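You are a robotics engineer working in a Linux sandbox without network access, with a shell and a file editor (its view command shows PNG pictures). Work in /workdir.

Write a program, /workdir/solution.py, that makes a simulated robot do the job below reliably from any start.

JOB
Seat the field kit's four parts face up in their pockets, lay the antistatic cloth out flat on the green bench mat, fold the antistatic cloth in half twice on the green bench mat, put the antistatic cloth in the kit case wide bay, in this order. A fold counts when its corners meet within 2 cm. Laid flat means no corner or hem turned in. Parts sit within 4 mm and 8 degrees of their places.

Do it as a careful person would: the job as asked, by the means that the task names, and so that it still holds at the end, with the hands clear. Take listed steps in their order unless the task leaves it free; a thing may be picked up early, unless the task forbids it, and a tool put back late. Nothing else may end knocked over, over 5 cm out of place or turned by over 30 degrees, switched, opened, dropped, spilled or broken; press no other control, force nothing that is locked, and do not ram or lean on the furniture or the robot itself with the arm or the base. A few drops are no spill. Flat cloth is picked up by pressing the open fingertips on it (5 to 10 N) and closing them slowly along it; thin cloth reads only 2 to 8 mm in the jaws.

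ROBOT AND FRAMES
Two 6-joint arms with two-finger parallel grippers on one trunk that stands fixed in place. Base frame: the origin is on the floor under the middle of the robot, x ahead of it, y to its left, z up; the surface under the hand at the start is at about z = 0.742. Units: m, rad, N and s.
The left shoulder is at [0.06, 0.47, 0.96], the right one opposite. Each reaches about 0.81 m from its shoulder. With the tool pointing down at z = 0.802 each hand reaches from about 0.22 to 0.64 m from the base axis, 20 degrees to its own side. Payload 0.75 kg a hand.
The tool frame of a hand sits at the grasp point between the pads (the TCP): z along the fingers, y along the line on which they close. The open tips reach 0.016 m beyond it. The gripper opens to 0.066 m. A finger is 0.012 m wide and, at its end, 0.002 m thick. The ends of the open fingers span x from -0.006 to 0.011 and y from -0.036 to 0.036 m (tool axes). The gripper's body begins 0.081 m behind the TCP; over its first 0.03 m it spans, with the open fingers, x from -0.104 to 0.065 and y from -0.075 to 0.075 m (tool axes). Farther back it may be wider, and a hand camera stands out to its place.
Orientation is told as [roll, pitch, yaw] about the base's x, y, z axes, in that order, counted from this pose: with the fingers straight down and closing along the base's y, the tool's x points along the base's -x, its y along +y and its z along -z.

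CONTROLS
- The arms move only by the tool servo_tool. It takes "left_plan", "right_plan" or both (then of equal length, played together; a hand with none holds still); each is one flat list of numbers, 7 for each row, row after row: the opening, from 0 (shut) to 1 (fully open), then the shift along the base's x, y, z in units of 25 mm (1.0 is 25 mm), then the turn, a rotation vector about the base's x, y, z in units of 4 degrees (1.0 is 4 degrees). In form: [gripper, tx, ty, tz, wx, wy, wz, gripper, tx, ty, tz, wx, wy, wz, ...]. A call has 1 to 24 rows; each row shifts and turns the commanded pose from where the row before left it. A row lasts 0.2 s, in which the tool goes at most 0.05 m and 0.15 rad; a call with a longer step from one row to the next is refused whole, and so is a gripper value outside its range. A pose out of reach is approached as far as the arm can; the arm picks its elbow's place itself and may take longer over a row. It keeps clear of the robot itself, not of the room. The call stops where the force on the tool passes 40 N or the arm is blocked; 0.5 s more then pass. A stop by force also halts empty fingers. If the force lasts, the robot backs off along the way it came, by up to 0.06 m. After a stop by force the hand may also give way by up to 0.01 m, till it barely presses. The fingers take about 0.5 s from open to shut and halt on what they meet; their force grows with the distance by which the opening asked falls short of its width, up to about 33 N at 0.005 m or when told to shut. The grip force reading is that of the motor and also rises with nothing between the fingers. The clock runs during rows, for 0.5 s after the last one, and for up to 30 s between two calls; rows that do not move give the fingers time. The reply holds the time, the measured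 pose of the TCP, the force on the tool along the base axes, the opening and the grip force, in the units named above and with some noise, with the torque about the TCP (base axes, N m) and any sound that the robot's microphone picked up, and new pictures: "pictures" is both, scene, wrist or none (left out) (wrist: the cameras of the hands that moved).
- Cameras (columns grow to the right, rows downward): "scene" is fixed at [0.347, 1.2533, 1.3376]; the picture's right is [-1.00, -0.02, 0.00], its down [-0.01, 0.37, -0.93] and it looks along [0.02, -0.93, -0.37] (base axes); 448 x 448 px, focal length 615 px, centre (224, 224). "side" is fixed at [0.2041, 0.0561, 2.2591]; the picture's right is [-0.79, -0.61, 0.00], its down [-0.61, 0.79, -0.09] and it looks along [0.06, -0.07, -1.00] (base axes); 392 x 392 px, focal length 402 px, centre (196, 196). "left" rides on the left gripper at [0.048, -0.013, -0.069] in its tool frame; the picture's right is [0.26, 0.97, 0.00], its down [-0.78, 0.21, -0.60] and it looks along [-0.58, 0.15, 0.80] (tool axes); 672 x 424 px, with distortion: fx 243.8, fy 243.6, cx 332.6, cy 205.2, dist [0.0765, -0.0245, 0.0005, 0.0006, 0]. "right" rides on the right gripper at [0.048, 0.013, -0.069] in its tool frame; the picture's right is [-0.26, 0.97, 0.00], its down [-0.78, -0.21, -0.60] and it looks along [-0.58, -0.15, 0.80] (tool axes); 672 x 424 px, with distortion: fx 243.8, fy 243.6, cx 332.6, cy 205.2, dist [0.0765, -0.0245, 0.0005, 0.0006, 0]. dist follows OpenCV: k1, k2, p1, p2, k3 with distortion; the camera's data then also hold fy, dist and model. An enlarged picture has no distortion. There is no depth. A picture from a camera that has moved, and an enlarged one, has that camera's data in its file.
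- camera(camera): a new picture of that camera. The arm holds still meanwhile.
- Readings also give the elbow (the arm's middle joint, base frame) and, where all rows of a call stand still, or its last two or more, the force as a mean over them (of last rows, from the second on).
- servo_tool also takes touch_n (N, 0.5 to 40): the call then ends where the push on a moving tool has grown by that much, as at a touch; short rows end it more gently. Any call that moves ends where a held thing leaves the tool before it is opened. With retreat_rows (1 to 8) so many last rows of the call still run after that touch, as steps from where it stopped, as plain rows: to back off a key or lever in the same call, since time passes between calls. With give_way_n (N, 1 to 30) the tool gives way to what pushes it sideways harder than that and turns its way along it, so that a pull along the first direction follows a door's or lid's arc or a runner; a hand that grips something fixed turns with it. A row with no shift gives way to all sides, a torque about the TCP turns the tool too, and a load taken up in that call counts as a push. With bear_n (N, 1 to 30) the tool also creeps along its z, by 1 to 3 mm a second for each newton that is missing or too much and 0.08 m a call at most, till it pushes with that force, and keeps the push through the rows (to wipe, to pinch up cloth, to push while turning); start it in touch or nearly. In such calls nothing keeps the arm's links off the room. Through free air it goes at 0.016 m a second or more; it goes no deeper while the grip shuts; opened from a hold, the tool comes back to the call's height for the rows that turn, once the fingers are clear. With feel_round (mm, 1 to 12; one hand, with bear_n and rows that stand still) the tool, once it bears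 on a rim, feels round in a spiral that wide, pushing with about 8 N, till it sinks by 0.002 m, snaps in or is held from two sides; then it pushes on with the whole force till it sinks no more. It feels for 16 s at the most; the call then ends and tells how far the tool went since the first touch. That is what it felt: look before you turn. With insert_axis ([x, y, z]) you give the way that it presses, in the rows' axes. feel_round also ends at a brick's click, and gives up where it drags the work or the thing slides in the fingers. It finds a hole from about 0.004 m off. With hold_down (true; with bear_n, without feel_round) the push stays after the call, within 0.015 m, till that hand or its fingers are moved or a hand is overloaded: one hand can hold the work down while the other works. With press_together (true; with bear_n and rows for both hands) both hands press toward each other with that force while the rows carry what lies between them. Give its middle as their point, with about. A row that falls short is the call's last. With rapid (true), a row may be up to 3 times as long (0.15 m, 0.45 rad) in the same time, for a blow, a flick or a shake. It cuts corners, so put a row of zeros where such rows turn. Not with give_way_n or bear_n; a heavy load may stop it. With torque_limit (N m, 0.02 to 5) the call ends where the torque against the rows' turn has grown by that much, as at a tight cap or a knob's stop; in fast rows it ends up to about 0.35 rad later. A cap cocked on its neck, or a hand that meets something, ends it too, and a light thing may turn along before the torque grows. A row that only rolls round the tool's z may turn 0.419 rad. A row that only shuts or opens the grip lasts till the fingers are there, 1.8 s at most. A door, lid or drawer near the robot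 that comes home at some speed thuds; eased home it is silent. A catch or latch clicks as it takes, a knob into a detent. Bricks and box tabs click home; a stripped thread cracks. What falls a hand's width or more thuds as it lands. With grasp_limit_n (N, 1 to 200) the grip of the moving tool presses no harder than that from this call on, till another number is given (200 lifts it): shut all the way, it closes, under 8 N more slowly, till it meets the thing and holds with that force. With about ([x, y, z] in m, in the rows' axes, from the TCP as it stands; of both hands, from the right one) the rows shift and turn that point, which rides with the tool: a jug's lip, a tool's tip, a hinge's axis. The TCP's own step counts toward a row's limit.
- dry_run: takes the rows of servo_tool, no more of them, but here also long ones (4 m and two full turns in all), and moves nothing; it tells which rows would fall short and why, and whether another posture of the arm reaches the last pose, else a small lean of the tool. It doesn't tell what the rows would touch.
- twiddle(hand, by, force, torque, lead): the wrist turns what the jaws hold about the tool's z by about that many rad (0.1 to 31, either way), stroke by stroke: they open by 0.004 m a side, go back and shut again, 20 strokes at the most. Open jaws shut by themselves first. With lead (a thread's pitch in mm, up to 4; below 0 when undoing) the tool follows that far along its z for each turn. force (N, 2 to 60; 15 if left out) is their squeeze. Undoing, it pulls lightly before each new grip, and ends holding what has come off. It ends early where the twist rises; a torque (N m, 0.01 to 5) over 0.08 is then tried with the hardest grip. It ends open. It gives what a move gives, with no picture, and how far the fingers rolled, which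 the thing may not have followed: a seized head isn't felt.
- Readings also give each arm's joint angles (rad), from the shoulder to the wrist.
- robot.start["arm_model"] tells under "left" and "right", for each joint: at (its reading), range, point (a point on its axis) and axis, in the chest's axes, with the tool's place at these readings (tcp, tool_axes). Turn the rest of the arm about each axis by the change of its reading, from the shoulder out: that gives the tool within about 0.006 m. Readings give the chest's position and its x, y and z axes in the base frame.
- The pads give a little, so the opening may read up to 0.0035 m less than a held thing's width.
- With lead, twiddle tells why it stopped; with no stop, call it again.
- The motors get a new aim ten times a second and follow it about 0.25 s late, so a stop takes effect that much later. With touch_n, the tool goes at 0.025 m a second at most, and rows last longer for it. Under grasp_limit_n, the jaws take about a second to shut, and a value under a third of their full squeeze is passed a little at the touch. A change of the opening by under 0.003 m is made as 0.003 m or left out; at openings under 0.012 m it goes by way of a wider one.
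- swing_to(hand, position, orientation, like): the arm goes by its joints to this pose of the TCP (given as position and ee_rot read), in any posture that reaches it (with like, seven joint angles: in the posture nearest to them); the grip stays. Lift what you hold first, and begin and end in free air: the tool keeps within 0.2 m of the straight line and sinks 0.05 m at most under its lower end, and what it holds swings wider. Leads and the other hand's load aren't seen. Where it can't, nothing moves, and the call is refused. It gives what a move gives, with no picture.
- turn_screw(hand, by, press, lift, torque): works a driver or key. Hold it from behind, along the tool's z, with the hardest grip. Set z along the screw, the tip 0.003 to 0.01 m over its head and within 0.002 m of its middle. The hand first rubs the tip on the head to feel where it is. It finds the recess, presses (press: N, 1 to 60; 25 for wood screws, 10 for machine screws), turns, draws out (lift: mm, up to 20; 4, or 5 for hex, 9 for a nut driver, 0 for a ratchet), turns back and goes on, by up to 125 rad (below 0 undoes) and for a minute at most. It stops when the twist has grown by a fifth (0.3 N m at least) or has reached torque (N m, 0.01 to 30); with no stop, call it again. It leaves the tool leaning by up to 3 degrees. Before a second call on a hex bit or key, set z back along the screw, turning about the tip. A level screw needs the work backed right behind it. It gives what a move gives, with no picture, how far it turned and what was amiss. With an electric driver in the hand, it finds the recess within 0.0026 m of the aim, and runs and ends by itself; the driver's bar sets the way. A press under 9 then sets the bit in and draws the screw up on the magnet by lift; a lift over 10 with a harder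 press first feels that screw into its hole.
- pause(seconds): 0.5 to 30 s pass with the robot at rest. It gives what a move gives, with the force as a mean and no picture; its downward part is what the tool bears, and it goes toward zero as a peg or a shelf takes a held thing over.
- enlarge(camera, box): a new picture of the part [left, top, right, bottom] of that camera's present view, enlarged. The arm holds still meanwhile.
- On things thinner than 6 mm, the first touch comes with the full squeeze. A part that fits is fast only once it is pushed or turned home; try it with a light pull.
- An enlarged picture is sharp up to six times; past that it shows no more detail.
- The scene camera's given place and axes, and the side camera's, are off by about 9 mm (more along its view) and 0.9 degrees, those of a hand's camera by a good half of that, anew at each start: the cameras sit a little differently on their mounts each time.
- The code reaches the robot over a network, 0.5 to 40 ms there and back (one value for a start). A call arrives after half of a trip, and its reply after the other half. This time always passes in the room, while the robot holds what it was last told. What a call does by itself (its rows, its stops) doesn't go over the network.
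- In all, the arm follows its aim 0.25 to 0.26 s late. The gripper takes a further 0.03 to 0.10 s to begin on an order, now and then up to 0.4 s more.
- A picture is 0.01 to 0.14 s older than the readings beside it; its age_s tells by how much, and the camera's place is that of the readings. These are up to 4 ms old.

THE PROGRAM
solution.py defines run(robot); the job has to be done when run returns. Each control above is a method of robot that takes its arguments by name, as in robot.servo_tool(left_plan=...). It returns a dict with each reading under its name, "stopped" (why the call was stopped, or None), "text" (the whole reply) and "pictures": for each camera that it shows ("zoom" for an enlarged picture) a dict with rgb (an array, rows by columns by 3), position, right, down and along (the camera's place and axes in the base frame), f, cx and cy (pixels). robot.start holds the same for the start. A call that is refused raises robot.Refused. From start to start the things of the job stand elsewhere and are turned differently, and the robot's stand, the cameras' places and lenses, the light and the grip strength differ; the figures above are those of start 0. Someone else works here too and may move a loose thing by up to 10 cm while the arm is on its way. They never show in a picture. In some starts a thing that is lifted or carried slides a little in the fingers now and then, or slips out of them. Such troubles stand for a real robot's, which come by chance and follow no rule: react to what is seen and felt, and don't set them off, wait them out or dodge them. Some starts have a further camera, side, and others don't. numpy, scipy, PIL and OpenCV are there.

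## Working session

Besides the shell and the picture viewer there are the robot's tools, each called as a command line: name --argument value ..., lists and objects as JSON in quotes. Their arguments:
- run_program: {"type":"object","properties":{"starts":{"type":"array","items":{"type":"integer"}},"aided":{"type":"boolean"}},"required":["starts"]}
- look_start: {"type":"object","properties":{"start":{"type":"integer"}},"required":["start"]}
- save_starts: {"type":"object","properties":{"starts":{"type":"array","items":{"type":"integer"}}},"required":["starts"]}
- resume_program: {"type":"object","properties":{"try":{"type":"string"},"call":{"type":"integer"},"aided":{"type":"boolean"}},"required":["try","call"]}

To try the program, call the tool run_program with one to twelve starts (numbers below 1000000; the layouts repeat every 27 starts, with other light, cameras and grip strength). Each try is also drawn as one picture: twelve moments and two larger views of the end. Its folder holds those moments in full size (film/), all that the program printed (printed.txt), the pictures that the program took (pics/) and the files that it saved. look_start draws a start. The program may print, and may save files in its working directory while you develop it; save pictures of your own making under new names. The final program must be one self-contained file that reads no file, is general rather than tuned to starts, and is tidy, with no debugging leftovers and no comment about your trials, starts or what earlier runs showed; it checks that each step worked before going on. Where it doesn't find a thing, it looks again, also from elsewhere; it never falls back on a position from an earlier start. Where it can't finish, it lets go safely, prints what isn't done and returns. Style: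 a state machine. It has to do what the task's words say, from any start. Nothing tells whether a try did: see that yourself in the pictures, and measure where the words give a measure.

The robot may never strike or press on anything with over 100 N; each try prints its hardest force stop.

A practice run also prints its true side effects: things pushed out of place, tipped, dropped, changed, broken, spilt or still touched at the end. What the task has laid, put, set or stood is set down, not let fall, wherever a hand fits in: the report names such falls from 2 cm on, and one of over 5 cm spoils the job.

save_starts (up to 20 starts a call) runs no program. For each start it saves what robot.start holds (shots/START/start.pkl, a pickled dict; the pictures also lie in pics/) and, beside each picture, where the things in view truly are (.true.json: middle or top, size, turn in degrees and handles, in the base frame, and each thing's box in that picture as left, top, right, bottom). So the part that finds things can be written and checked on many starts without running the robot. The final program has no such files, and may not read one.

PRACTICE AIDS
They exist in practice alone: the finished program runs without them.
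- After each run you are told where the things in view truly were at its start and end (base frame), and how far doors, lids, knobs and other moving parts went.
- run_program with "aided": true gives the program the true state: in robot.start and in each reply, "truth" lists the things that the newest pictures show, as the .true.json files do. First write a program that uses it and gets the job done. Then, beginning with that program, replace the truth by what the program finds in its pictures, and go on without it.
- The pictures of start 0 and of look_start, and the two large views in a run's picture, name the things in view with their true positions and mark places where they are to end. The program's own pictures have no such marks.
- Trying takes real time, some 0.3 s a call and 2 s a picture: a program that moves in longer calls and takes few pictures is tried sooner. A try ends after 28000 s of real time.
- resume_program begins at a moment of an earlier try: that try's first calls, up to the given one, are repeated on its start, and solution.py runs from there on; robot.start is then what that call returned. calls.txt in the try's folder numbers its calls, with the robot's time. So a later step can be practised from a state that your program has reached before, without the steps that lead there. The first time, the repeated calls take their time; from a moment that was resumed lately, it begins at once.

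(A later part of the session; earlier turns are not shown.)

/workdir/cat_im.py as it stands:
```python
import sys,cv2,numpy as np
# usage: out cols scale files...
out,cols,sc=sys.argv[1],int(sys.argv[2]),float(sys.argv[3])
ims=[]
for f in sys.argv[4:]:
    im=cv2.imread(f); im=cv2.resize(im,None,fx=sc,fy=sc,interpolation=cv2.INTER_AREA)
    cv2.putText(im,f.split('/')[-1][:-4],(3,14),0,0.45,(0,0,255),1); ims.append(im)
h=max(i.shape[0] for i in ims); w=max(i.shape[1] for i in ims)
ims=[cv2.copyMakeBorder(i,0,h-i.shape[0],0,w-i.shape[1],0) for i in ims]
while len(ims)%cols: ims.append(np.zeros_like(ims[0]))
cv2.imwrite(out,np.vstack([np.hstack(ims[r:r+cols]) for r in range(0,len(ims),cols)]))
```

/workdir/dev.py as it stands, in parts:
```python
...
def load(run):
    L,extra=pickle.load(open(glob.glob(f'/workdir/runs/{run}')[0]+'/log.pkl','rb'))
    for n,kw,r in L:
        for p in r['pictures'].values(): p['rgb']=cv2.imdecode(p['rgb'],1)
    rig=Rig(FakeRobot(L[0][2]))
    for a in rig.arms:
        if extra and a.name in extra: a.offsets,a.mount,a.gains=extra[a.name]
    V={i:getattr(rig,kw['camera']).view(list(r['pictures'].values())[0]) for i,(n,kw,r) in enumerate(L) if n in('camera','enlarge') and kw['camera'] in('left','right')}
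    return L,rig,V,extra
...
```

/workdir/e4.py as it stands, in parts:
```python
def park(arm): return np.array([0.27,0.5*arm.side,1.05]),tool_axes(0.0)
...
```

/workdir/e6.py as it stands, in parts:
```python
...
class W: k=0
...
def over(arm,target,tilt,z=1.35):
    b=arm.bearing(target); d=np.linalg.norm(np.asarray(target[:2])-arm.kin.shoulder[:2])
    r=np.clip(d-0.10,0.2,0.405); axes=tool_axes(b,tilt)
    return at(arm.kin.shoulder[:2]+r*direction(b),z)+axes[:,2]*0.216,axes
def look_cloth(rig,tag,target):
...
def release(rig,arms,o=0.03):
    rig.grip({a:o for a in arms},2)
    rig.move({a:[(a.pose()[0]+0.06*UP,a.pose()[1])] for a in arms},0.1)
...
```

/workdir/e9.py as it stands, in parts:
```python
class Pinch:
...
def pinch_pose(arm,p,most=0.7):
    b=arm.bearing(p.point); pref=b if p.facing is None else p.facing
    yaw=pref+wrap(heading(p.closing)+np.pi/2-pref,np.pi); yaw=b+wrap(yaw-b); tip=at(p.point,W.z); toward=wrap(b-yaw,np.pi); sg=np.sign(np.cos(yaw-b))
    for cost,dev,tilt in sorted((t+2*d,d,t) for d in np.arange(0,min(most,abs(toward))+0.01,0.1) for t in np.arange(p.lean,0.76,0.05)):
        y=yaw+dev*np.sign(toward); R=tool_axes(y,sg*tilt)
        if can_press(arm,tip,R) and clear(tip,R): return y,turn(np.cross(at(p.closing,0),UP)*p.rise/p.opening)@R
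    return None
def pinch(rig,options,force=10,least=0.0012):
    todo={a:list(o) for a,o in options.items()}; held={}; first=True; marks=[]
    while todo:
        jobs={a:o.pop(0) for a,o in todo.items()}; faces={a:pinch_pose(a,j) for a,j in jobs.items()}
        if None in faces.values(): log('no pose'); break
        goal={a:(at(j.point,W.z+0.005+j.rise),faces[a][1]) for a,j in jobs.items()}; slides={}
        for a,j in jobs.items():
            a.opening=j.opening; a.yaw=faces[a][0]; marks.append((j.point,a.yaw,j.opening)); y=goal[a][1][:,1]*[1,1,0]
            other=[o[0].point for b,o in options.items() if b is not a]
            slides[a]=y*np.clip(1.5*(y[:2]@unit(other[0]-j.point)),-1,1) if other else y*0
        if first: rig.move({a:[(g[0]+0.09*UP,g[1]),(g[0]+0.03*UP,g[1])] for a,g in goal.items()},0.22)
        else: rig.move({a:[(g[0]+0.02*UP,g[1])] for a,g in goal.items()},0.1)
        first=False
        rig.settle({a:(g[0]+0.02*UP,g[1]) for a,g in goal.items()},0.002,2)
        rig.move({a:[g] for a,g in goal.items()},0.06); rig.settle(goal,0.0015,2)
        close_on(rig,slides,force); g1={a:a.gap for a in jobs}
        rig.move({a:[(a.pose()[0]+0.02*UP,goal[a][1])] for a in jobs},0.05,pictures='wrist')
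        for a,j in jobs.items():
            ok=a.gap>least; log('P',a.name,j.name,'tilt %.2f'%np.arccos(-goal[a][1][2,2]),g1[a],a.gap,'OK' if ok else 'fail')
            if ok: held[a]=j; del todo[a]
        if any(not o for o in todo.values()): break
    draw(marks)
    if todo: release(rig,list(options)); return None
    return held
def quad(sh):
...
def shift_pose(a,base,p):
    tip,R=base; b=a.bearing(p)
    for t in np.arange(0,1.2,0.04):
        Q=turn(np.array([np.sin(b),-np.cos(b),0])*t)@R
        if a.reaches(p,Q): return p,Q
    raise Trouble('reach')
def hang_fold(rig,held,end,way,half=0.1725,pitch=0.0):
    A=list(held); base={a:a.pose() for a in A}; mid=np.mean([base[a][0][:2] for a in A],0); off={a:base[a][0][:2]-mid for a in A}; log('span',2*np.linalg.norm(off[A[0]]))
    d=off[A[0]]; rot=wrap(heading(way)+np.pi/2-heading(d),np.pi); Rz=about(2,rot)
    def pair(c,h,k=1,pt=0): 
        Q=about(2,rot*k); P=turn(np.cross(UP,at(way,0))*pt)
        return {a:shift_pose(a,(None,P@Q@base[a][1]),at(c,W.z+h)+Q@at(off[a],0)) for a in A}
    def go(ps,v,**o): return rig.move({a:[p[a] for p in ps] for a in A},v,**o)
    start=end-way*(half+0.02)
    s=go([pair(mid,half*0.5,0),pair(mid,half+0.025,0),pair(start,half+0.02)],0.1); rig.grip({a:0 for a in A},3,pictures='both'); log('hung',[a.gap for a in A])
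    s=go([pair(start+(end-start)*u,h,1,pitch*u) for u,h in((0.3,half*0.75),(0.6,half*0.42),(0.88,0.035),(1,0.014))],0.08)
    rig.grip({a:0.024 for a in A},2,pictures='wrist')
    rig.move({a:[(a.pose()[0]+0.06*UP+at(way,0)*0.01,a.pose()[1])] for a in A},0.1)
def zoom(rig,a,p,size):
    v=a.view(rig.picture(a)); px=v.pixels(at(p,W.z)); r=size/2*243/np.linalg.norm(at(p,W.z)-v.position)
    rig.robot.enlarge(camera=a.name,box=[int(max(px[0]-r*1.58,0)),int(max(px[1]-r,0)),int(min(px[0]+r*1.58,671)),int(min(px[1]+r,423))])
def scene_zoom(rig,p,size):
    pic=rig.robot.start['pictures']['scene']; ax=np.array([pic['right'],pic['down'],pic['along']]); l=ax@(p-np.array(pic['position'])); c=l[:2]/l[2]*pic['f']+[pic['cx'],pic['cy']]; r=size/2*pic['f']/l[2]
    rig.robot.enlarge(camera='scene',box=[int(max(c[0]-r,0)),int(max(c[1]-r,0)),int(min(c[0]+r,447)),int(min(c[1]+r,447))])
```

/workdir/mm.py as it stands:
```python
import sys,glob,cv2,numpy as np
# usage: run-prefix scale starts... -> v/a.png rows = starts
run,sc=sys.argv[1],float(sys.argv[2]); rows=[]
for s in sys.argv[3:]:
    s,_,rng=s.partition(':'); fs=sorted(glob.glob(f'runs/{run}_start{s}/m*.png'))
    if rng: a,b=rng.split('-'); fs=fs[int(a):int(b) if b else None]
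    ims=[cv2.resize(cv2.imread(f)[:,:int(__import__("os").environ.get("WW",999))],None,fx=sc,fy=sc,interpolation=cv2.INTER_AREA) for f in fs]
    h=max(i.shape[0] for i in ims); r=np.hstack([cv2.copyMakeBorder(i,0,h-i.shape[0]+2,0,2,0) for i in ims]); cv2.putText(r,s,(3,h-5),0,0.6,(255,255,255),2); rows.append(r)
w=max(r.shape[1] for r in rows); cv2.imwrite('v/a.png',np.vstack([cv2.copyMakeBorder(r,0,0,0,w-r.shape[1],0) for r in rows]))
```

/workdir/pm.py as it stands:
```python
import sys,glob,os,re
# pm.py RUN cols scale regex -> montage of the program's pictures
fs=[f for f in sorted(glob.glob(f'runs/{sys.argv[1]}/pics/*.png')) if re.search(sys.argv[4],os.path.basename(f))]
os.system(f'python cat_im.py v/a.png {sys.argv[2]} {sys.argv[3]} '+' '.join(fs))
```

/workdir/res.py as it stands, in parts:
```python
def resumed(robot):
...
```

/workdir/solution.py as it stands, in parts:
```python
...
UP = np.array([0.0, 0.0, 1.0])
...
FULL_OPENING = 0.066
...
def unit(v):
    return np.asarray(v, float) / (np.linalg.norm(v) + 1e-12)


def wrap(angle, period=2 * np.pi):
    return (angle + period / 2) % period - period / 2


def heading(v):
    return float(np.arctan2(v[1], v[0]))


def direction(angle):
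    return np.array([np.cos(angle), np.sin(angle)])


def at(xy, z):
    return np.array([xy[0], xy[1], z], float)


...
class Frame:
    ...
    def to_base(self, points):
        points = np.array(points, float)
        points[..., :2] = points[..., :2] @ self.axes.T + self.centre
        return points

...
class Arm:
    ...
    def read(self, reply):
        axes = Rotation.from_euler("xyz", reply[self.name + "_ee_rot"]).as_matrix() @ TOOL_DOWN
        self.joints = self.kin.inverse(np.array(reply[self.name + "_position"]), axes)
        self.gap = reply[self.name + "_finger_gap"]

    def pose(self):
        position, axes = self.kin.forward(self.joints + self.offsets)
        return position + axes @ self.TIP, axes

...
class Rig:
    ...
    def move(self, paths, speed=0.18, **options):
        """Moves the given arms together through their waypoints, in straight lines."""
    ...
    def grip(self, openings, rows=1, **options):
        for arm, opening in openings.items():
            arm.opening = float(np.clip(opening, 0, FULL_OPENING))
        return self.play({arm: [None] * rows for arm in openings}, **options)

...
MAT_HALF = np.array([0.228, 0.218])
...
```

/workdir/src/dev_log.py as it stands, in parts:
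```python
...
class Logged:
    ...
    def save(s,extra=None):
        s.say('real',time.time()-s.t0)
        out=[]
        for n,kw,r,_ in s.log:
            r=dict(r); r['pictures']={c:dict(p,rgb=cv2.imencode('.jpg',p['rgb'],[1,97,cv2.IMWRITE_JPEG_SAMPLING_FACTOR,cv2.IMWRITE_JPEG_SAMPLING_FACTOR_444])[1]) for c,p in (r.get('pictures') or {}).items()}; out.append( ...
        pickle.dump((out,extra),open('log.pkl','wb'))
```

View /workdir/v/a.png

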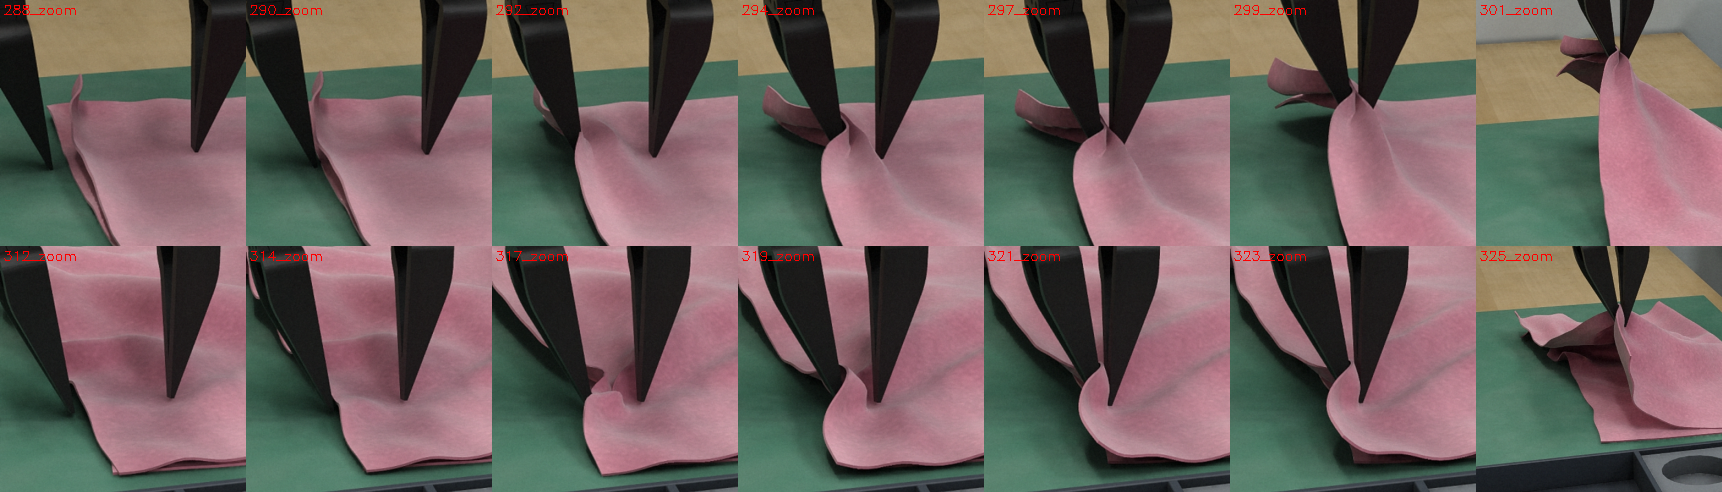

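```bash
cd /workdir; cat > t.py <<'E'
from dev import *
import sys
L,extra=pickle.load(open('runs/017_start4/log.pkl','rb'))
for i,(n,kw,r) in enumerate(L):
    if n=='servo_tool' and 'right_plan' in kw:
        p=np.array(kw['right_plan']).reshape(-1,7)
        print(i,'%.1f'%r['time'],len(p),'cmd',(p[:,1:4].sum(0)*25).round(1),'bear',kw.get('bear_n'),'pos',(np.array(r['right_position'])*1e3).round(1),'F',r['right_force'],r['right_finger_gap'])
print(L[8][2]['text'])
E
python t.py
```

```text
2 336.4 11 cmd [  67.4  -32.2 -373.2] bear None pos [ 432.6 -164.9  792.5] F [1.6, 1.8, 3.8] 0.066
3 337.2 1 cmd [ 4.8 11.  -5.4] bear None pos [ 434.3 -156.6  781.3] F [-10.0, -9.7, 2.8] 0.066
4 337.9 1 cmd [4.8 1.2 9.9] bear None pos [ 436.1 -156.2  783.2] F [1.9, 2.2, -2.3] 0.066
5 338.8 2 cmd [ -3.   -3.  -27.6] bear None pos [ 438.3 -155.3  767.7] F [2.2, 1.2, 4.6] 0.066
6 339.6 1 cmd [-0.6  1.  -0.6] bear None pos [ 435.2 -157.3  763.1] F [-10.4, -9.5, 2.9] 0.066
7 340.3 1 cmd [1.6 1.7 3. ] bear None pos [ 436.6 -156.1  764. ] F [-9.5, -7.4, 2.8] 0.066
8 342.1 6 cmd [0. 0. 0.] bear 8 pos [ 437.9 -155.4  757.5] F [-11.3, -9.0, 15.4] 0.0646
10 343.6 4 cmd [0.  0.  0.1] bear 8 pos [ 440.6 -154.9  757.1] F [-7.2, -6.5, 12.6] 0.0483
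12 346.4 4 cmd [0.  0.  0.1] bear 8 pos [ 440.  -151.8  757.3] F [-1.2, -0.3, 11.2] 0.0326
14 348.1 4 cmd [0.  0.  0.1] bear 8 pos [ 434.5 -151.   757.6] F [-3.9, -3.7, 3.3] 0.015
16 350.6 4 cmd [0.  0.  0.1] bear 8 pos [ 435.9 -149.4  757.5] F [-9.4, -7.3, 11.4] 0.0037
18 352.0 4 cmd [ 2.3  1.2 36.4] bear None pos [ 434.  -151.8  774. ] F [3.9, 5.3, -8.0] 0.0037
20 354.0 7 cmd [-20.2  -0.9  60.6] bear None pos [ 419.5 -149.5  838.1] F [11.5, 11.0, -5.8] 0.0037
22 356.3 9 cmd [ 40.   -6.  -77.9] bear None pos [ 455.5 -155.3  770. ] F [-10.7, -8.9, 3.6] 0.0037
23 357.5 2 cmd [0. 0. 0.] bear None pos [ 457.7 -154.7  770. ] F [-5.3, -4.3, 3.8] 0.0296
24 358.8 4 cmd [ 1.7 -0.4 68.1] bear None pos [ 457.7 -157.8  821.6] F [1.4, 1.9, -8.0] 0.0296
25 360.9 7 cmd [-19.2 168.6 -51.5] bear None pos [440.7  14.3 787.7] F [3.3, 4.5, 2.6] 0.0435
26 361.6 1 cmd [ 5.4 -3.8 -2.9] bear None pos [445.6   8.1 781.9] F [-15.6, -18.2, 1.8] 0.0435
27 362.4 1 cmd [-3.7  4.4 -0.1] bear None pos [443.5  11.1 782.1] F [-13.1, -14.1, 3.2] 0.0435
28 363.3 2 cmd [ -1.3  -0.6 -23.1] bear None pos [444.5  12.3 764.9] F [2.3, 3.1, 3.5] 0.0435
29 364.0 1 cmd [-1.3 -1.4 -1.6] bear None pos [442.2   9.7 758.3] F [-15.6, -18.1, 3.2] 0.0435
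30 364.8 1 cmd [ 3.3  4.  11.9] bear None pos [442.7   9.9 756. ] F [13.6, 15.3, -5.5] 0.0435
31 366.5 6 cmd [0. 0. 0.] bear 5 pos [446.   15.8 755.9] F [-15.1, -19.6, 8.5] 0.0435
33 368.5 4 cmd [0.  0.  0.1] bear 5 pos [448.   17.9 755.5] F [0.0, -1.5, 7.2] 0.0323
35 370.5 4 cmd [0.  0.  0.1] bear 5 pos [445.7  21.2 755.3] F [9.3, 8.3, 9.0] 0.0214
37 372.6 4 cmd [0.  0.  0.1] bear 5 pos [448.3  22.2 756.6] F [1.5, 1.6, 0.4] 0.0143
39 374.4 4 cmd [0.  0.  0.1] bear 5 pos [452.3  26.5 756.7] F [-6.3, -8.7, 9.2] 0.0017
41 375.6 4 cmd [ 1.4 -1.3 22.7] bear None pos [450.3  23.5 756.5] F [-11.9, -15.0, 4.3] 0.0017
43 377.9 9 cmd [-14.3   5.3  90.2] bear None pos [433.   23.6 825.2] F [6.9, 8.4, -6.5] 0.0017
45 380.0 7 cmd [ 19.9 -15.  -74.3] bear None pos [452.8  13.4 773.2] F [-1.3, -0.2, 2.9] 0.0017
46 381.2 2 cmd [0. 0. 0.] bear None pos [451.8  11.9 766.7] F [-10.6, -12.6, -0.5] 0.0299
47 382.3 3 cmd [ 3.4  1.5 71.8] bear None pos [456.3  13.1 823.4] F [4.1, 3.6, -6.3] 0.0299
time: 342.1
left_position: [0.2994, 0.1634, 1.1565]
left_ee_rot: [0.037, -0.134, -0.934]
left_force: [-3.0, 4.1, -4.3]
left_mean force: [-3.12, 4.67, -4.17]
left_ft_torque: [-0.05, -0.16, 0.01]
left_finger_gap: 0.066
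left_grasp_force: 0.1
left_joint angles: [0.927, 0.066, 0.0, 1.169, -0.037, 1.773, -0.016]
left_elbow: [0.1081, 0.407, 1.255]
right_position: [0.4379, -0.1554, 0.7575]
right_ee_rot: [-0.002, 0.049, 1.675]
right_force: [-11.3, -9.0, 15.4]
right_mean force: [-11.14, -9.45, 9.78]
right_ft_torque: [-0.14, -0.25, -0.24]
right_finger_gap: 0.0646
right_grasp_force: 0.0
right_joint angles: [0.712, 0.778, 0.0, 1.415, -0.051, 0.976, -0.935]
right_elbow: [0.2521, -0.3052, 1.1319]
right joints allow a turn about the tool's z of: [4.014, -2.094]
chest position: [-0.0003, -0.0001, 0.9599]
chest axes: [[1.0, 0.0, 0.0004], [0.0, 1.0, 0.0], [-0.0004, 0.0, 1.0]]
```

```bash
cd /workdir
python - <<'E'
s=open('e9.py').read()
s=s.replace("if other else y*0","if other else y*np.sign(y[:2]@j.closing)")
s=s.replace("rig.move({a:[(a.pose()[0]+0.02*UP,goal[a][1])] for a in jobs},0.05,pictures='wrist')","rig.move({a:[(a.pose()[0]+0.035*UP,goal[a][1])] for a in jobs},0.05,pictures='wrist')")
s=s.replace("def hang_fold(rig,held,end,way,half=0.1725,pitch=0.0):","def hang_fold(rig,held,end,way,half=0.1725,pitch=0.0,rot=None):").replace("rot=wrap(heading(way)+np.pi/2-heading(d),np.pi); Rz","rot=wrap(heading(way)+np.pi/2-heading(d),np.pi) if rot is None else rot+wrap(heading(way)+np.pi/2-heading(d)-rot,np.pi); Rz")
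s=s.replace("pair(mid,half+0.025,0),pair(start,half+0.02)],0.1)","pair(mid,half+0.035,0),pair((mid+start)/2,half+0.035,0.5),pair(start,half+0.035)],0.1)").replace("for u,h in((0.3,half*0.75)","for u,h in((0,half),(0.3,half*0.75)")
open('e9.py','w').write(s)
E
cat > e10m.py <<'E'
WHICH=4
def run(robot):
    global log
    robot=Logged(robot); log=robot.say; rig=resumed(robot); L,R=rig.arms
    try:
        near=W.mat.centre[0]-MAT_HALF[0]; left=W.mat.centre[1]+MAT_HALF[1]
        sh=look_cloth(rig,'fold1',W.mat.centre+[-0.1,0]); nl,nr,fr,fl=quad(sh); log('quad',nl,nr,fr,fl)
        mn,mf=(nl+nr)/2,(fl+fr)/2; u=unit(mf-mn); v=np.array([u[1],-u[0]])
        opt={L:[Pinch(mn+i*u,u,o,0.002,'scoopfold',None,0.25) for i,o in((0.008,0.032),(0.014,0.044))]}
        opt[R]=[Pinch(mf-i*u,-u,o,0.003,'scoop2',None,0.2) for i,o in((0.022,0.062),(0.024,0.064))]
        held=pinch(rig,opt,8)
        way=direction(np.radians(15))
        hang_fold(rig,held,np.array([near+0.23,0.0]),way,rot=-1.3)
        sh=look_cloth(rig,'fold2',W.mat.centre+[-0.05,0.03]); zoom(rig,R,sh.centre,0.3); scene_zoom(rig,at(sh.centre,W.z),0.3)
        rig.move({R:[park(R)]})
        C=sh.c[np.argmax(sh.c@direction(np.radians(60)))]; u=unit(sh.centre-C)
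        held=pinch(rig,{L:[Pinch(C+i*u,u,o,0.003,'packet',None) for i,o in((0.016,0.044),(0.02,0.052))]},8)
        base=L.pose(); bay=W.mat.to_base([0.065,0.362]); p=base[0]
        P=lambda x,y,h: shift_pose(L,base,np.array([x,y,W.z+h]))
        end=bay+[0.075,0.075]
        rig.move({L:[P(p[0]+0.03,p[1]+0.04,0.06)]},0.08); scene_zoom(rig,L.pose()[0]-0.04*UP,0.3)
        rig.move({L:[P(end[0]-0.07,end[1]-0.12,0.07)]},0.08); scene_zoom(rig,L.pose()[0]-0.04*UP,0.3)
        rig.move({L:[P(end[0]-0.04,end[1]-0.03,0.05)]},0.08); scene_zoom(rig,L.pose()[0]-0.04*UP,0.3)
        rig.move({L:[P(end[0]-0.015,end[1],0.035),P(end[0],end[1],0.018)]},0.08); log(L.gap)
        release(rig,[L],0.02); rig.move({L:[over(L,bay,0.0,1.25)]}); rig.grip({L:FULL_OPENING},2); scene_zoom(rig,at(bay,W.z),0.3); zoom(rig,L,bay,0.3); log(robot.truth['antistatic cloth']['own_corners'],robot.truth['antistatic cloth']['lies_open'])
    finally: robot.save({a.name:(a.offsets,a.mount,a.gains) for a in rig.arms})
E
cat src/[1-4]*.py src/dev_log.py e4.py e6.py e8.py e9.py res.py e10m.py > solution.py
```

```text
(no output)
```

resume_program --try "012_start4" --call 238 --aided true

```text
start 4: the program ran to its end; ended at 404 s after 54 calls; force stops 0; side effects: none; picture: runs/018_start4/film.png
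truly, at the start (base frame, m): strap tester middle [0.316, 0.225, 0.757], turned 111.0 degrees; earthing block middle [0.443, 0.462, 0.759], turned -124.0 degrees; fuse pack middle [0.331, 0.481, 0.757], turned 179.0 degrees; cord reel middle [0.303, 0.305, 0.756], turned 123.0 degrees; antistatic cloth middle [0.511, -0.452, 0.757], its own corners [[0.38, -0.437, 0.741], [0.513, -0.388, 0.741], [0.569, -0.545, 0.741], [0.492, -0.563, 0.741]], 27% lying open; green bench mat top [0.5, -0.09, 0.742], turned -90.0 degrees; kit case wide bay top [0.565, 0.272, 0.744], turned -90.0 degrees; kit case middle [0.528, 0.272, 0.753], turned -180.0 degrees
truly, at the end (base frame, m): strap tester middle [0.316, 0.225, 0.757], turned 111.0 degrees; earthing block middle [0.443, 0.462, 0.759], turned -124.0 degrees; fuse pack middle [0.331, 0.481, 0.757], turned 179.0 degrees; cord reel middle [0.303, 0.305, 0.756], turned 123.0 degrees; antistatic cloth middle [0.585, 0.274, 0.75], its own corners [[0.557, 0.173, 0.745], [0.494, 0.196, 0.764], [0.498, 0.181, 0.749], [0.538, 0.178, 0.745]], 28% lying open; green bench mat top [0.5, -0.09, 0.742], turned -90.0 degrees; kit case wide bay top [0.565, 0.272, 0.744], turned -90.0 degrees; kit case middle [0.529, 0.272, 0.753], turned -180.0 degrees; red tape gun middle [0.484, 0.595, 0.769], turned 8.0 degrees
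```

```bash
cd /workdir; tail -n +4 runs/018_start4/log.txt | cut -c1-170; python pm.py 018_start4 4 0.6 'zoom|scene|29[0-9]_right|301_'
```

```text
17 t352 P left scoopfold tilt 0.26 0.0044 0.002 OK
17 t352 P right scoop2 tilt 0.21 0.0027 0.0027 OK
17 t352 span 0.1025
19 t359 hung [0.002, 0.0027]
29 t374 fold2 [[0.426, -0.119, 0.743], [0.366, -0.116, 0.761], [0.378, -0.129, 0.746], [0.406, -0.12, 0.743]] 0.26 0.778
29 t374 area 0.0294 len 0.236 [([0.505, 0.072], 89), ([0.333, 0.031], 95), ([0.55, -0.062], 97), ([0.378, -0.124], 107)]
40 t389 P left packet tilt 0.16 0.0041 0.0031 OK
47 t397 0.0031
54 t404 [[0.557, 0.173, 0.745], [0.494, 0.196, 0.764], [0.498, 0.181, 0.749], [0.538, 0.178, 0.745]] 0.28
54 t404 real 219.8055
```

View /workdir/v/a.png

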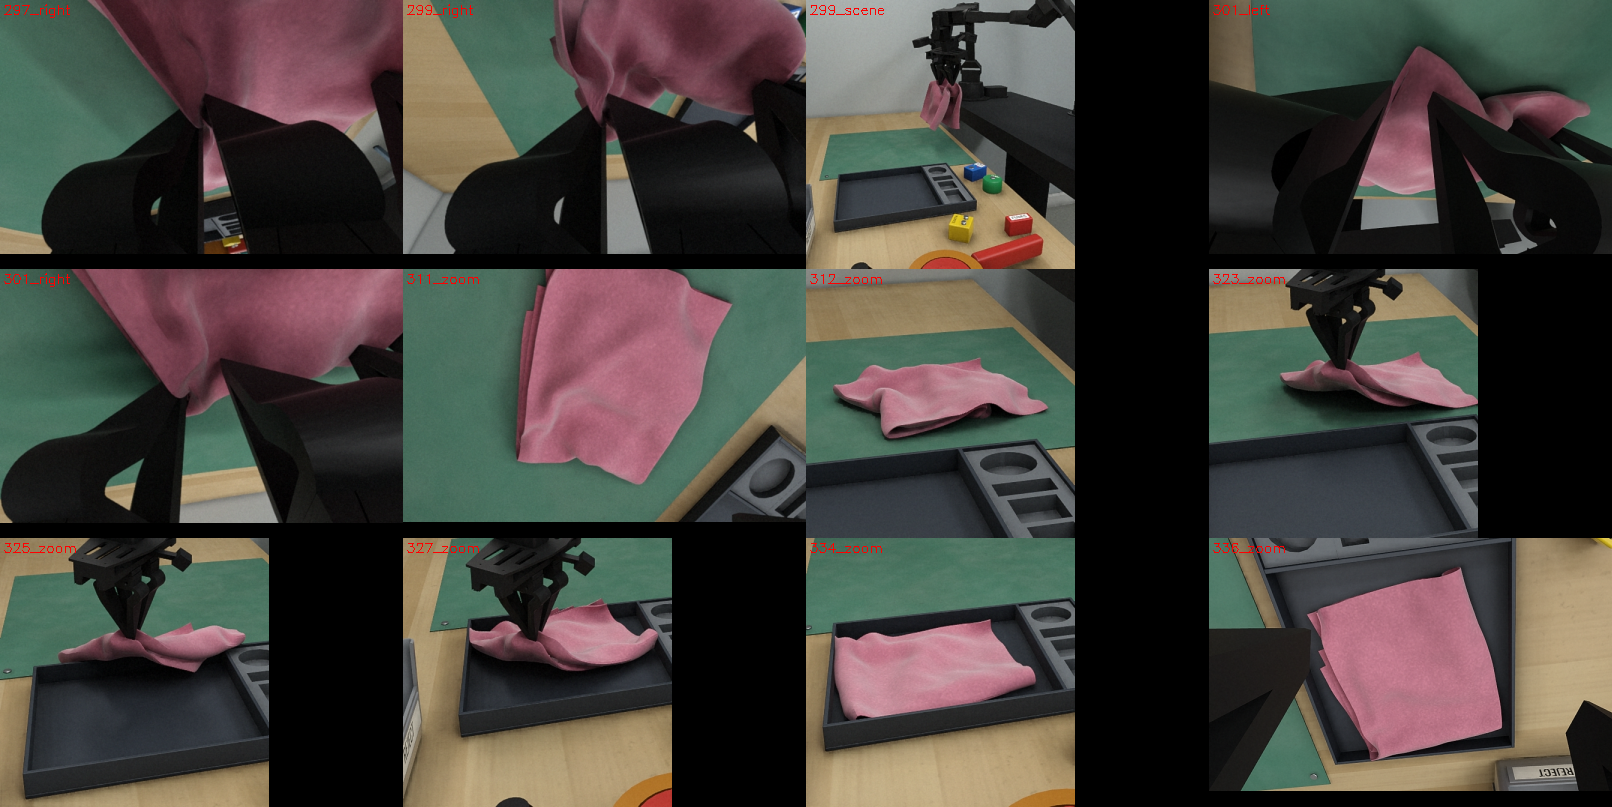

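```bash
cd /workdir; cat > t.py <<'E'
from dev import *
L,rig,V,extra=load(sys.argv[1])
for i,(n,kw,r) in list(enumerate(L))[int(sys.argv[2]):int(sys.argv[3])]:
    if n=='servo_tool':
        for a in rig.arms: a.read(r)
        print(i,'%.1f'%r['time'],kw.get('bear_n'),*[((a.pose()[0]*1e3).round(0),a.gap,r[a.name+'_force'][2]) for a in rig.arms])
E
sed -i "s/    rig=Rig(FakeRobot(L\[0\]\[2\]))/    st=L[0][2]\n    if 'arm_model' not in st or 'left' not in st['pictures'] or 'right' not in st['pictures']: st=pickle.load(open('\/workdir\/shots\/%s\/start.pkl'%run.split('start')[1],'rb'))\n    rig=Rig(FakeRobot(st))/" dev.py
python t.py 018_start4 9 24 | sed 's/array//g'; python cat_im.py v/a.png 3 1 runs/018_start4/m02.png runs/018_start4/pics/297_right.png runs/018_start4/pics/299_right.png runs/018_start4/pics/299_left.png runs/018_start4/pics/311_zoom.png runs/018_start4/pics/335_zoom.png
```

```text
9 341.0 None (([293., -63., 777.]), 0.032, 4.5) (([434., -67., 785.]), 0.0619, 4.2)
10 341.8 None (([297., -64., 769.]), 0.032, 4.6) (([439., -67., 770.]), 0.0619, 3.6)
11 342.5 None (([298., -65., 771.]), 0.032, 1.9) (([437., -63., 770.]), 0.0619, 1.2)
12 343.6 None (([299., -66., 751.]), 0.032, 4.6) (([437., -62., 756.]), 0.0619, 4.0)
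13 344.3 None (([297., -66., 750.]), 0.032, 2.8) (([437., -66., 750.]), 0.0619, 2.4)
14 345.0 None (([297., -66., 750.]), 0.032, 3.1) (([439., -64., 751.]), 0.0619, 2.2)
15 346.8 8 (([297., -66., 744.]), 0.0323, 10.2) (([442., -62., 744.]), 0.0609, 13.6)
16 351.1 8 (([308., -71., 745.]), 0.0044, 9.5) (([434., -63., 745.]), 0.0027, 11.7)
17 352.4 None (([309., -64., 763.]), 0.002, -8.0) (([411., -69., 754.]), 0.0027, -7.9)
18 357.6 None (([310.,  -7., 965.]), 0.002, -4.6) (([331., -88., 956.]), 0.0027, 0.0)
19 358.8 None (([310.,  -6., 965.]), 0.002, -2.8) (([330., -88., 956.]), 0.0027, 0.3)
20 363.9 None (([488.,  53., 756.]), 0.002, 4.0) (([508., -50., 754.]), 0.0027, 2.1)
21 365.5 None (([488.,  53., 755.]), 0.0238, 4.3) (([508., -49., 753.]), 0.0235, 3.0)
22 366.8 None (([500.,  57., 807.]), 0.0238, -5.2) (([520., -49., 805.]), 0.0235, -5.6)
23 370.8 None (([ 296.,  154., 1147.]), 0.066, -6.0) (([ 328., -197., 1149.]), 0.066, -4.9)[ WARN:0@0.070] global loadsave.cpp:275 findDecoder imread_('runs/018_start4/pics/335_zoom.png'): can't open/read file: check file path/integrity
Traceback (most recent call last):
  File "/workdir/cat_im.py", line 6, in <module>
    im=cv2.imread(f); im=cv2.resize(im,None,fx=sc,fy=sc,interpolation=cv2.INTER_AREA)
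                         ~~~~~~~~~~^^^^^^^^^^^^^^^^^^^^^^^^^^^^^^^^^^^^^^^^^^^^^^^^^^
cv2.error: OpenCV(4.12.0) /io/opencv/modules/imgproc/src/resize.cpp:4208: error: (-215:Assertion failed) !ssize.empty() in function 'resize'
```

View /workdir/v/a.png

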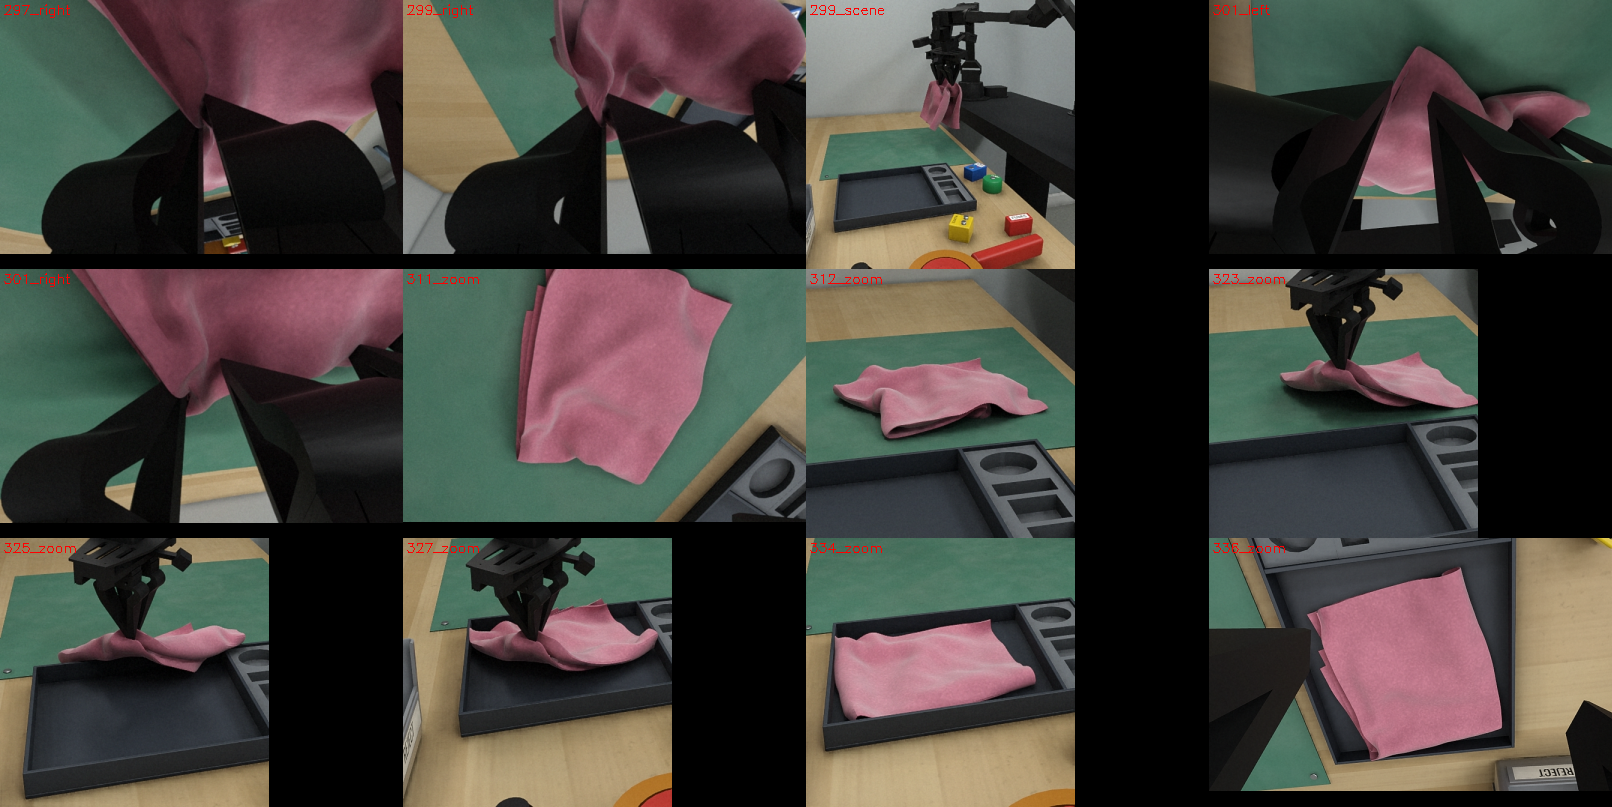

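```bash
cd /workdir
grep -n enlarge runs/018_start4/calls.txt | head -3
cat > e11m.py <<'E'
WHICH=4
def K(robot): return (np.array(robot.truth['antistatic cloth']['own_corners'])*1e3-[0,0,742]).round().astype(int).tolist()
def rub(rig,a,p,d,force=4,opening=0.04):
    j=Pinch(p,np.array([d[1],-d[0]]),opening); yaw,Q=pinch_pose(a,j); g=at(p,W.z+0.014),Q; a.opening=opening
    rig.move({a:[(g[0]+0.06*UP,Q),(g[0]+0.01*UP,Q)]}); rig.move({a:[g]},0.06)
    rig.grip({a:opening},5,bear_n=force); p0=a.pose()[0]; u=at(unit(d),0); log('pressed',(p0-at(p,W.z))*1e3)
    for k in range(8):
        left=np.linalg.norm(d)-(a.pose()[0]-p0)@u
        if left<0.002: break
        s=u*min(left+0.002,0.015)/2/0.025
        r=rig.robot.servo_tool(**{a.name+'_plan':[float(x) for x in (opening/FULL_OPENING,*s,0,0,0)]*2},bear_n=force,pictures='wrist'); a.read(r); log(((a.pose()[0]-p0)*1e3).round(),K(rig.robot))
    rig.move({a:[(a.pose()[0]+0.08*UP-0.01*u,Q)]},0.1,pictures='wrist'); log('up',K(rig.robot))
def run(robot):
    global log
    robot=Logged(robot); log=robot.say; rig=resumed(robot); L,R=rig.arms
    try:
        rub(rig,R,np.array([0.45,-0.06]),0.035*direction(0.26))
        sh=look_cloth(rig,'rub',W.mat.centre+[-0.05,0.03]); zoom(rig,R,sh.centre,0.3); scene_zoom(rig,at(sh.centre,W.z),0.3)
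        rub(rig,R,np.array([0.42,-0.07]),-0.02*direction(0.26),2)
        sh=look_cloth(rig,'rub',W.mat.centre+[-0.05,0.03]); zoom(rig,R,sh.centre,0.3); scene_zoom(rig,at(sh.centre,W.z),0.3)
    finally: robot.save({a.name:(a.offsets,a.mount,a.gains) for a in rig.arms})
E
cat src/[1-4]*.py src/dev_log.py e4.py e6.py e8.py e9.py res.py e11m.py > solution.py
```

```text
269:269 374.4 s enlarge
270:270 374.5 s enlarge
280:280 390.4 s enlarge
```

resume_program --try "018_start4" --call 267 --aided true

```text
start 4: the program ran to its end; ended at 405 s after 34 calls; force stops 0; side effects: none; picture: runs/019_start4/film.png
truly, at the start (base frame, m): strap tester middle [0.316, 0.225, 0.757], turned 111.0 degrees; earthing block middle [0.443, 0.462, 0.759], turned -124.0 degrees; fuse pack middle [0.331, 0.481, 0.757], turned 179.0 degrees; cord reel middle [0.303, 0.305, 0.756], turned 123.0 degrees; antistatic cloth middle [0.511, -0.452, 0.757], its own corners [[0.38, -0.437, 0.741], [0.513, -0.388, 0.741], [0.569, -0.545, 0.741], [0.492, -0.563, 0.741]], 27% lying open; green bench mat top [0.5, -0.09, 0.742], turned -90.0 degrees; kit case wide bay top [0.565, 0.272, 0.744], turned -90.0 degrees; kit case middle [0.528, 0.272, 0.753], turned -180.0 degrees
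truly, at the end (base frame, m): strap tester middle [0.316, 0.225, 0.757], turned 111.0 degrees; earthing block middle [0.443, 0.462, 0.759], turned -124.0 degrees; fuse pack middle [0.331, 0.481, 0.757], turned 179.0 degrees; cord reel middle [0.303, 0.305, 0.756], turned 123.0 degrees; antistatic cloth middle [0.451, -0.023, 0.751], its own corners [[0.427, -0.119, 0.743], [0.388, -0.126, 0.764], [0.396, -0.13, 0.743], [0.429, -0.119, 0.745]], 25% lying open; green bench mat top [0.5, -0.09, 0.742], turned -90.0 degrees; kit case wide bay top [0.565, 0.272, 0.744], turned -90.0 degrees
```

```bash
cd /workdir; cat runs/019_start4/log.txt | cut -c1-150 | grep -v area; python pm.py 019_start4 4 0.6 'zoom'
```

```text
4 t380 pressed [ 0.258 -1.666  2.22 ]
5 t381 [11.  8. -0.] [[426, -119, 1], [387, -119, 25], [378, -129, 5], [406, -120, 1]]
6 t382 [24. 14. -0.] [[427, -119, 1], [403, -114, 27], [394, -128, 5], [421, -118, 1]]
7 t383 [32. 17. -0.] [[427, -119, 1], [416, -121, 22], [405, -127, 1], [431, -117, 3]]
8 t385 up [[427, -119, 1], [411, -126, 17], [402, -128, 1], [429, -119, 3]]
15 t390 rub [[0.427, -0.119, 0.743], [0.411, -0.126, 0.759], [0.402, -0.128, 0.743], [0.429, -0.119, 0.745]] 0.25 0.774
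21 t396 pressed [-1.9625 -0.939   4.3492]
22 t397 [-5. -4. -2.] [[427, -119, 1], [405, -120, 22], [402, -128, 1], [429, -119, 2]]
23 t398 [-17.  -9.  -3.] [[427, -119, 1], [394, -126, 21], [396, -130, 1], [429, -119, 2]]
24 t399 up [[427, -119, 1], [388, -126, 22], [396, -130, 1], [429, -119, 3]]
31 t405 rub [[0.427, -0.119, 0.743], [0.388, -0.126, 0.764], [0.396, -0.13, 0.743], [0.429, -0.119, 0.745]] 0.25 0.773
34 t405 real 80.0425
```

View /workdir/v/a.png

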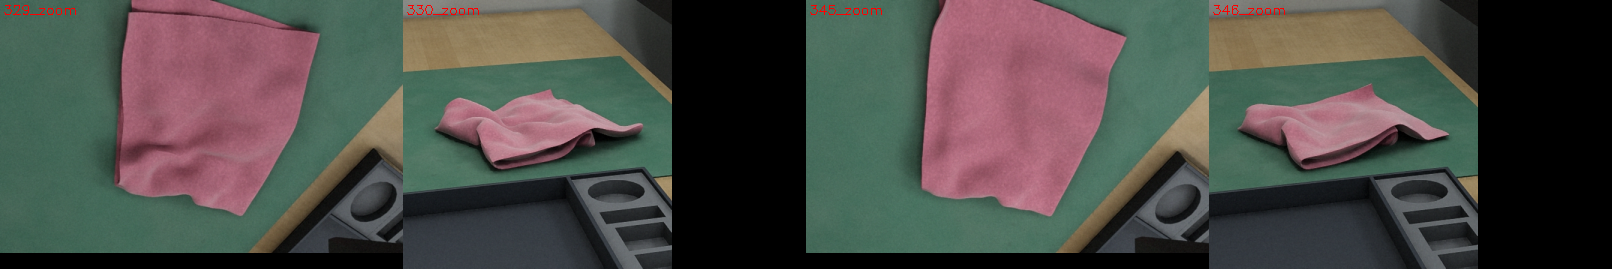

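```bash
cd /workdir
WW=380 python mm.py 011 0.4 0 1 2 3 4 5 10 16
```

```text
Traceback (most recent call last):
  File "/workdir/mm.py", line 8, in <module>
    h=max(i.shape[0] for i in ims); r=np.hstack([cv2.copyMakeBorder(i,0,h-i.shape[0]+2,0,2,0) for i in ims]); cv2.putText(r,s,(3,h-5),0,0.6,(255,255,255),2); rows.append(r)
ValueError: max() iterable argument is empty
```

View /workdir/v/a.png

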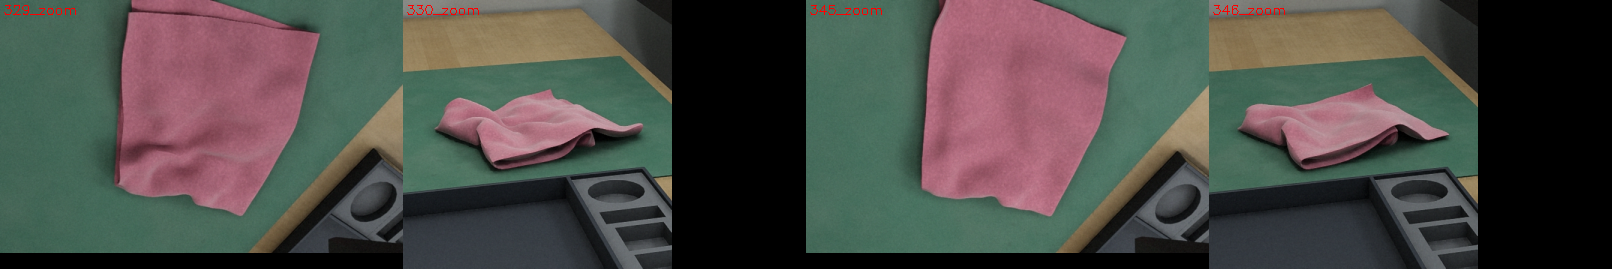

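```bash
cd /workdir; S=$(ls -d runs/011_* | sed 's/.*start//' | tr '\n' ' '); echo $S; WW=380 python mm.py 011 0.42 $S
```

```text
0 1 10 2 3 4
```

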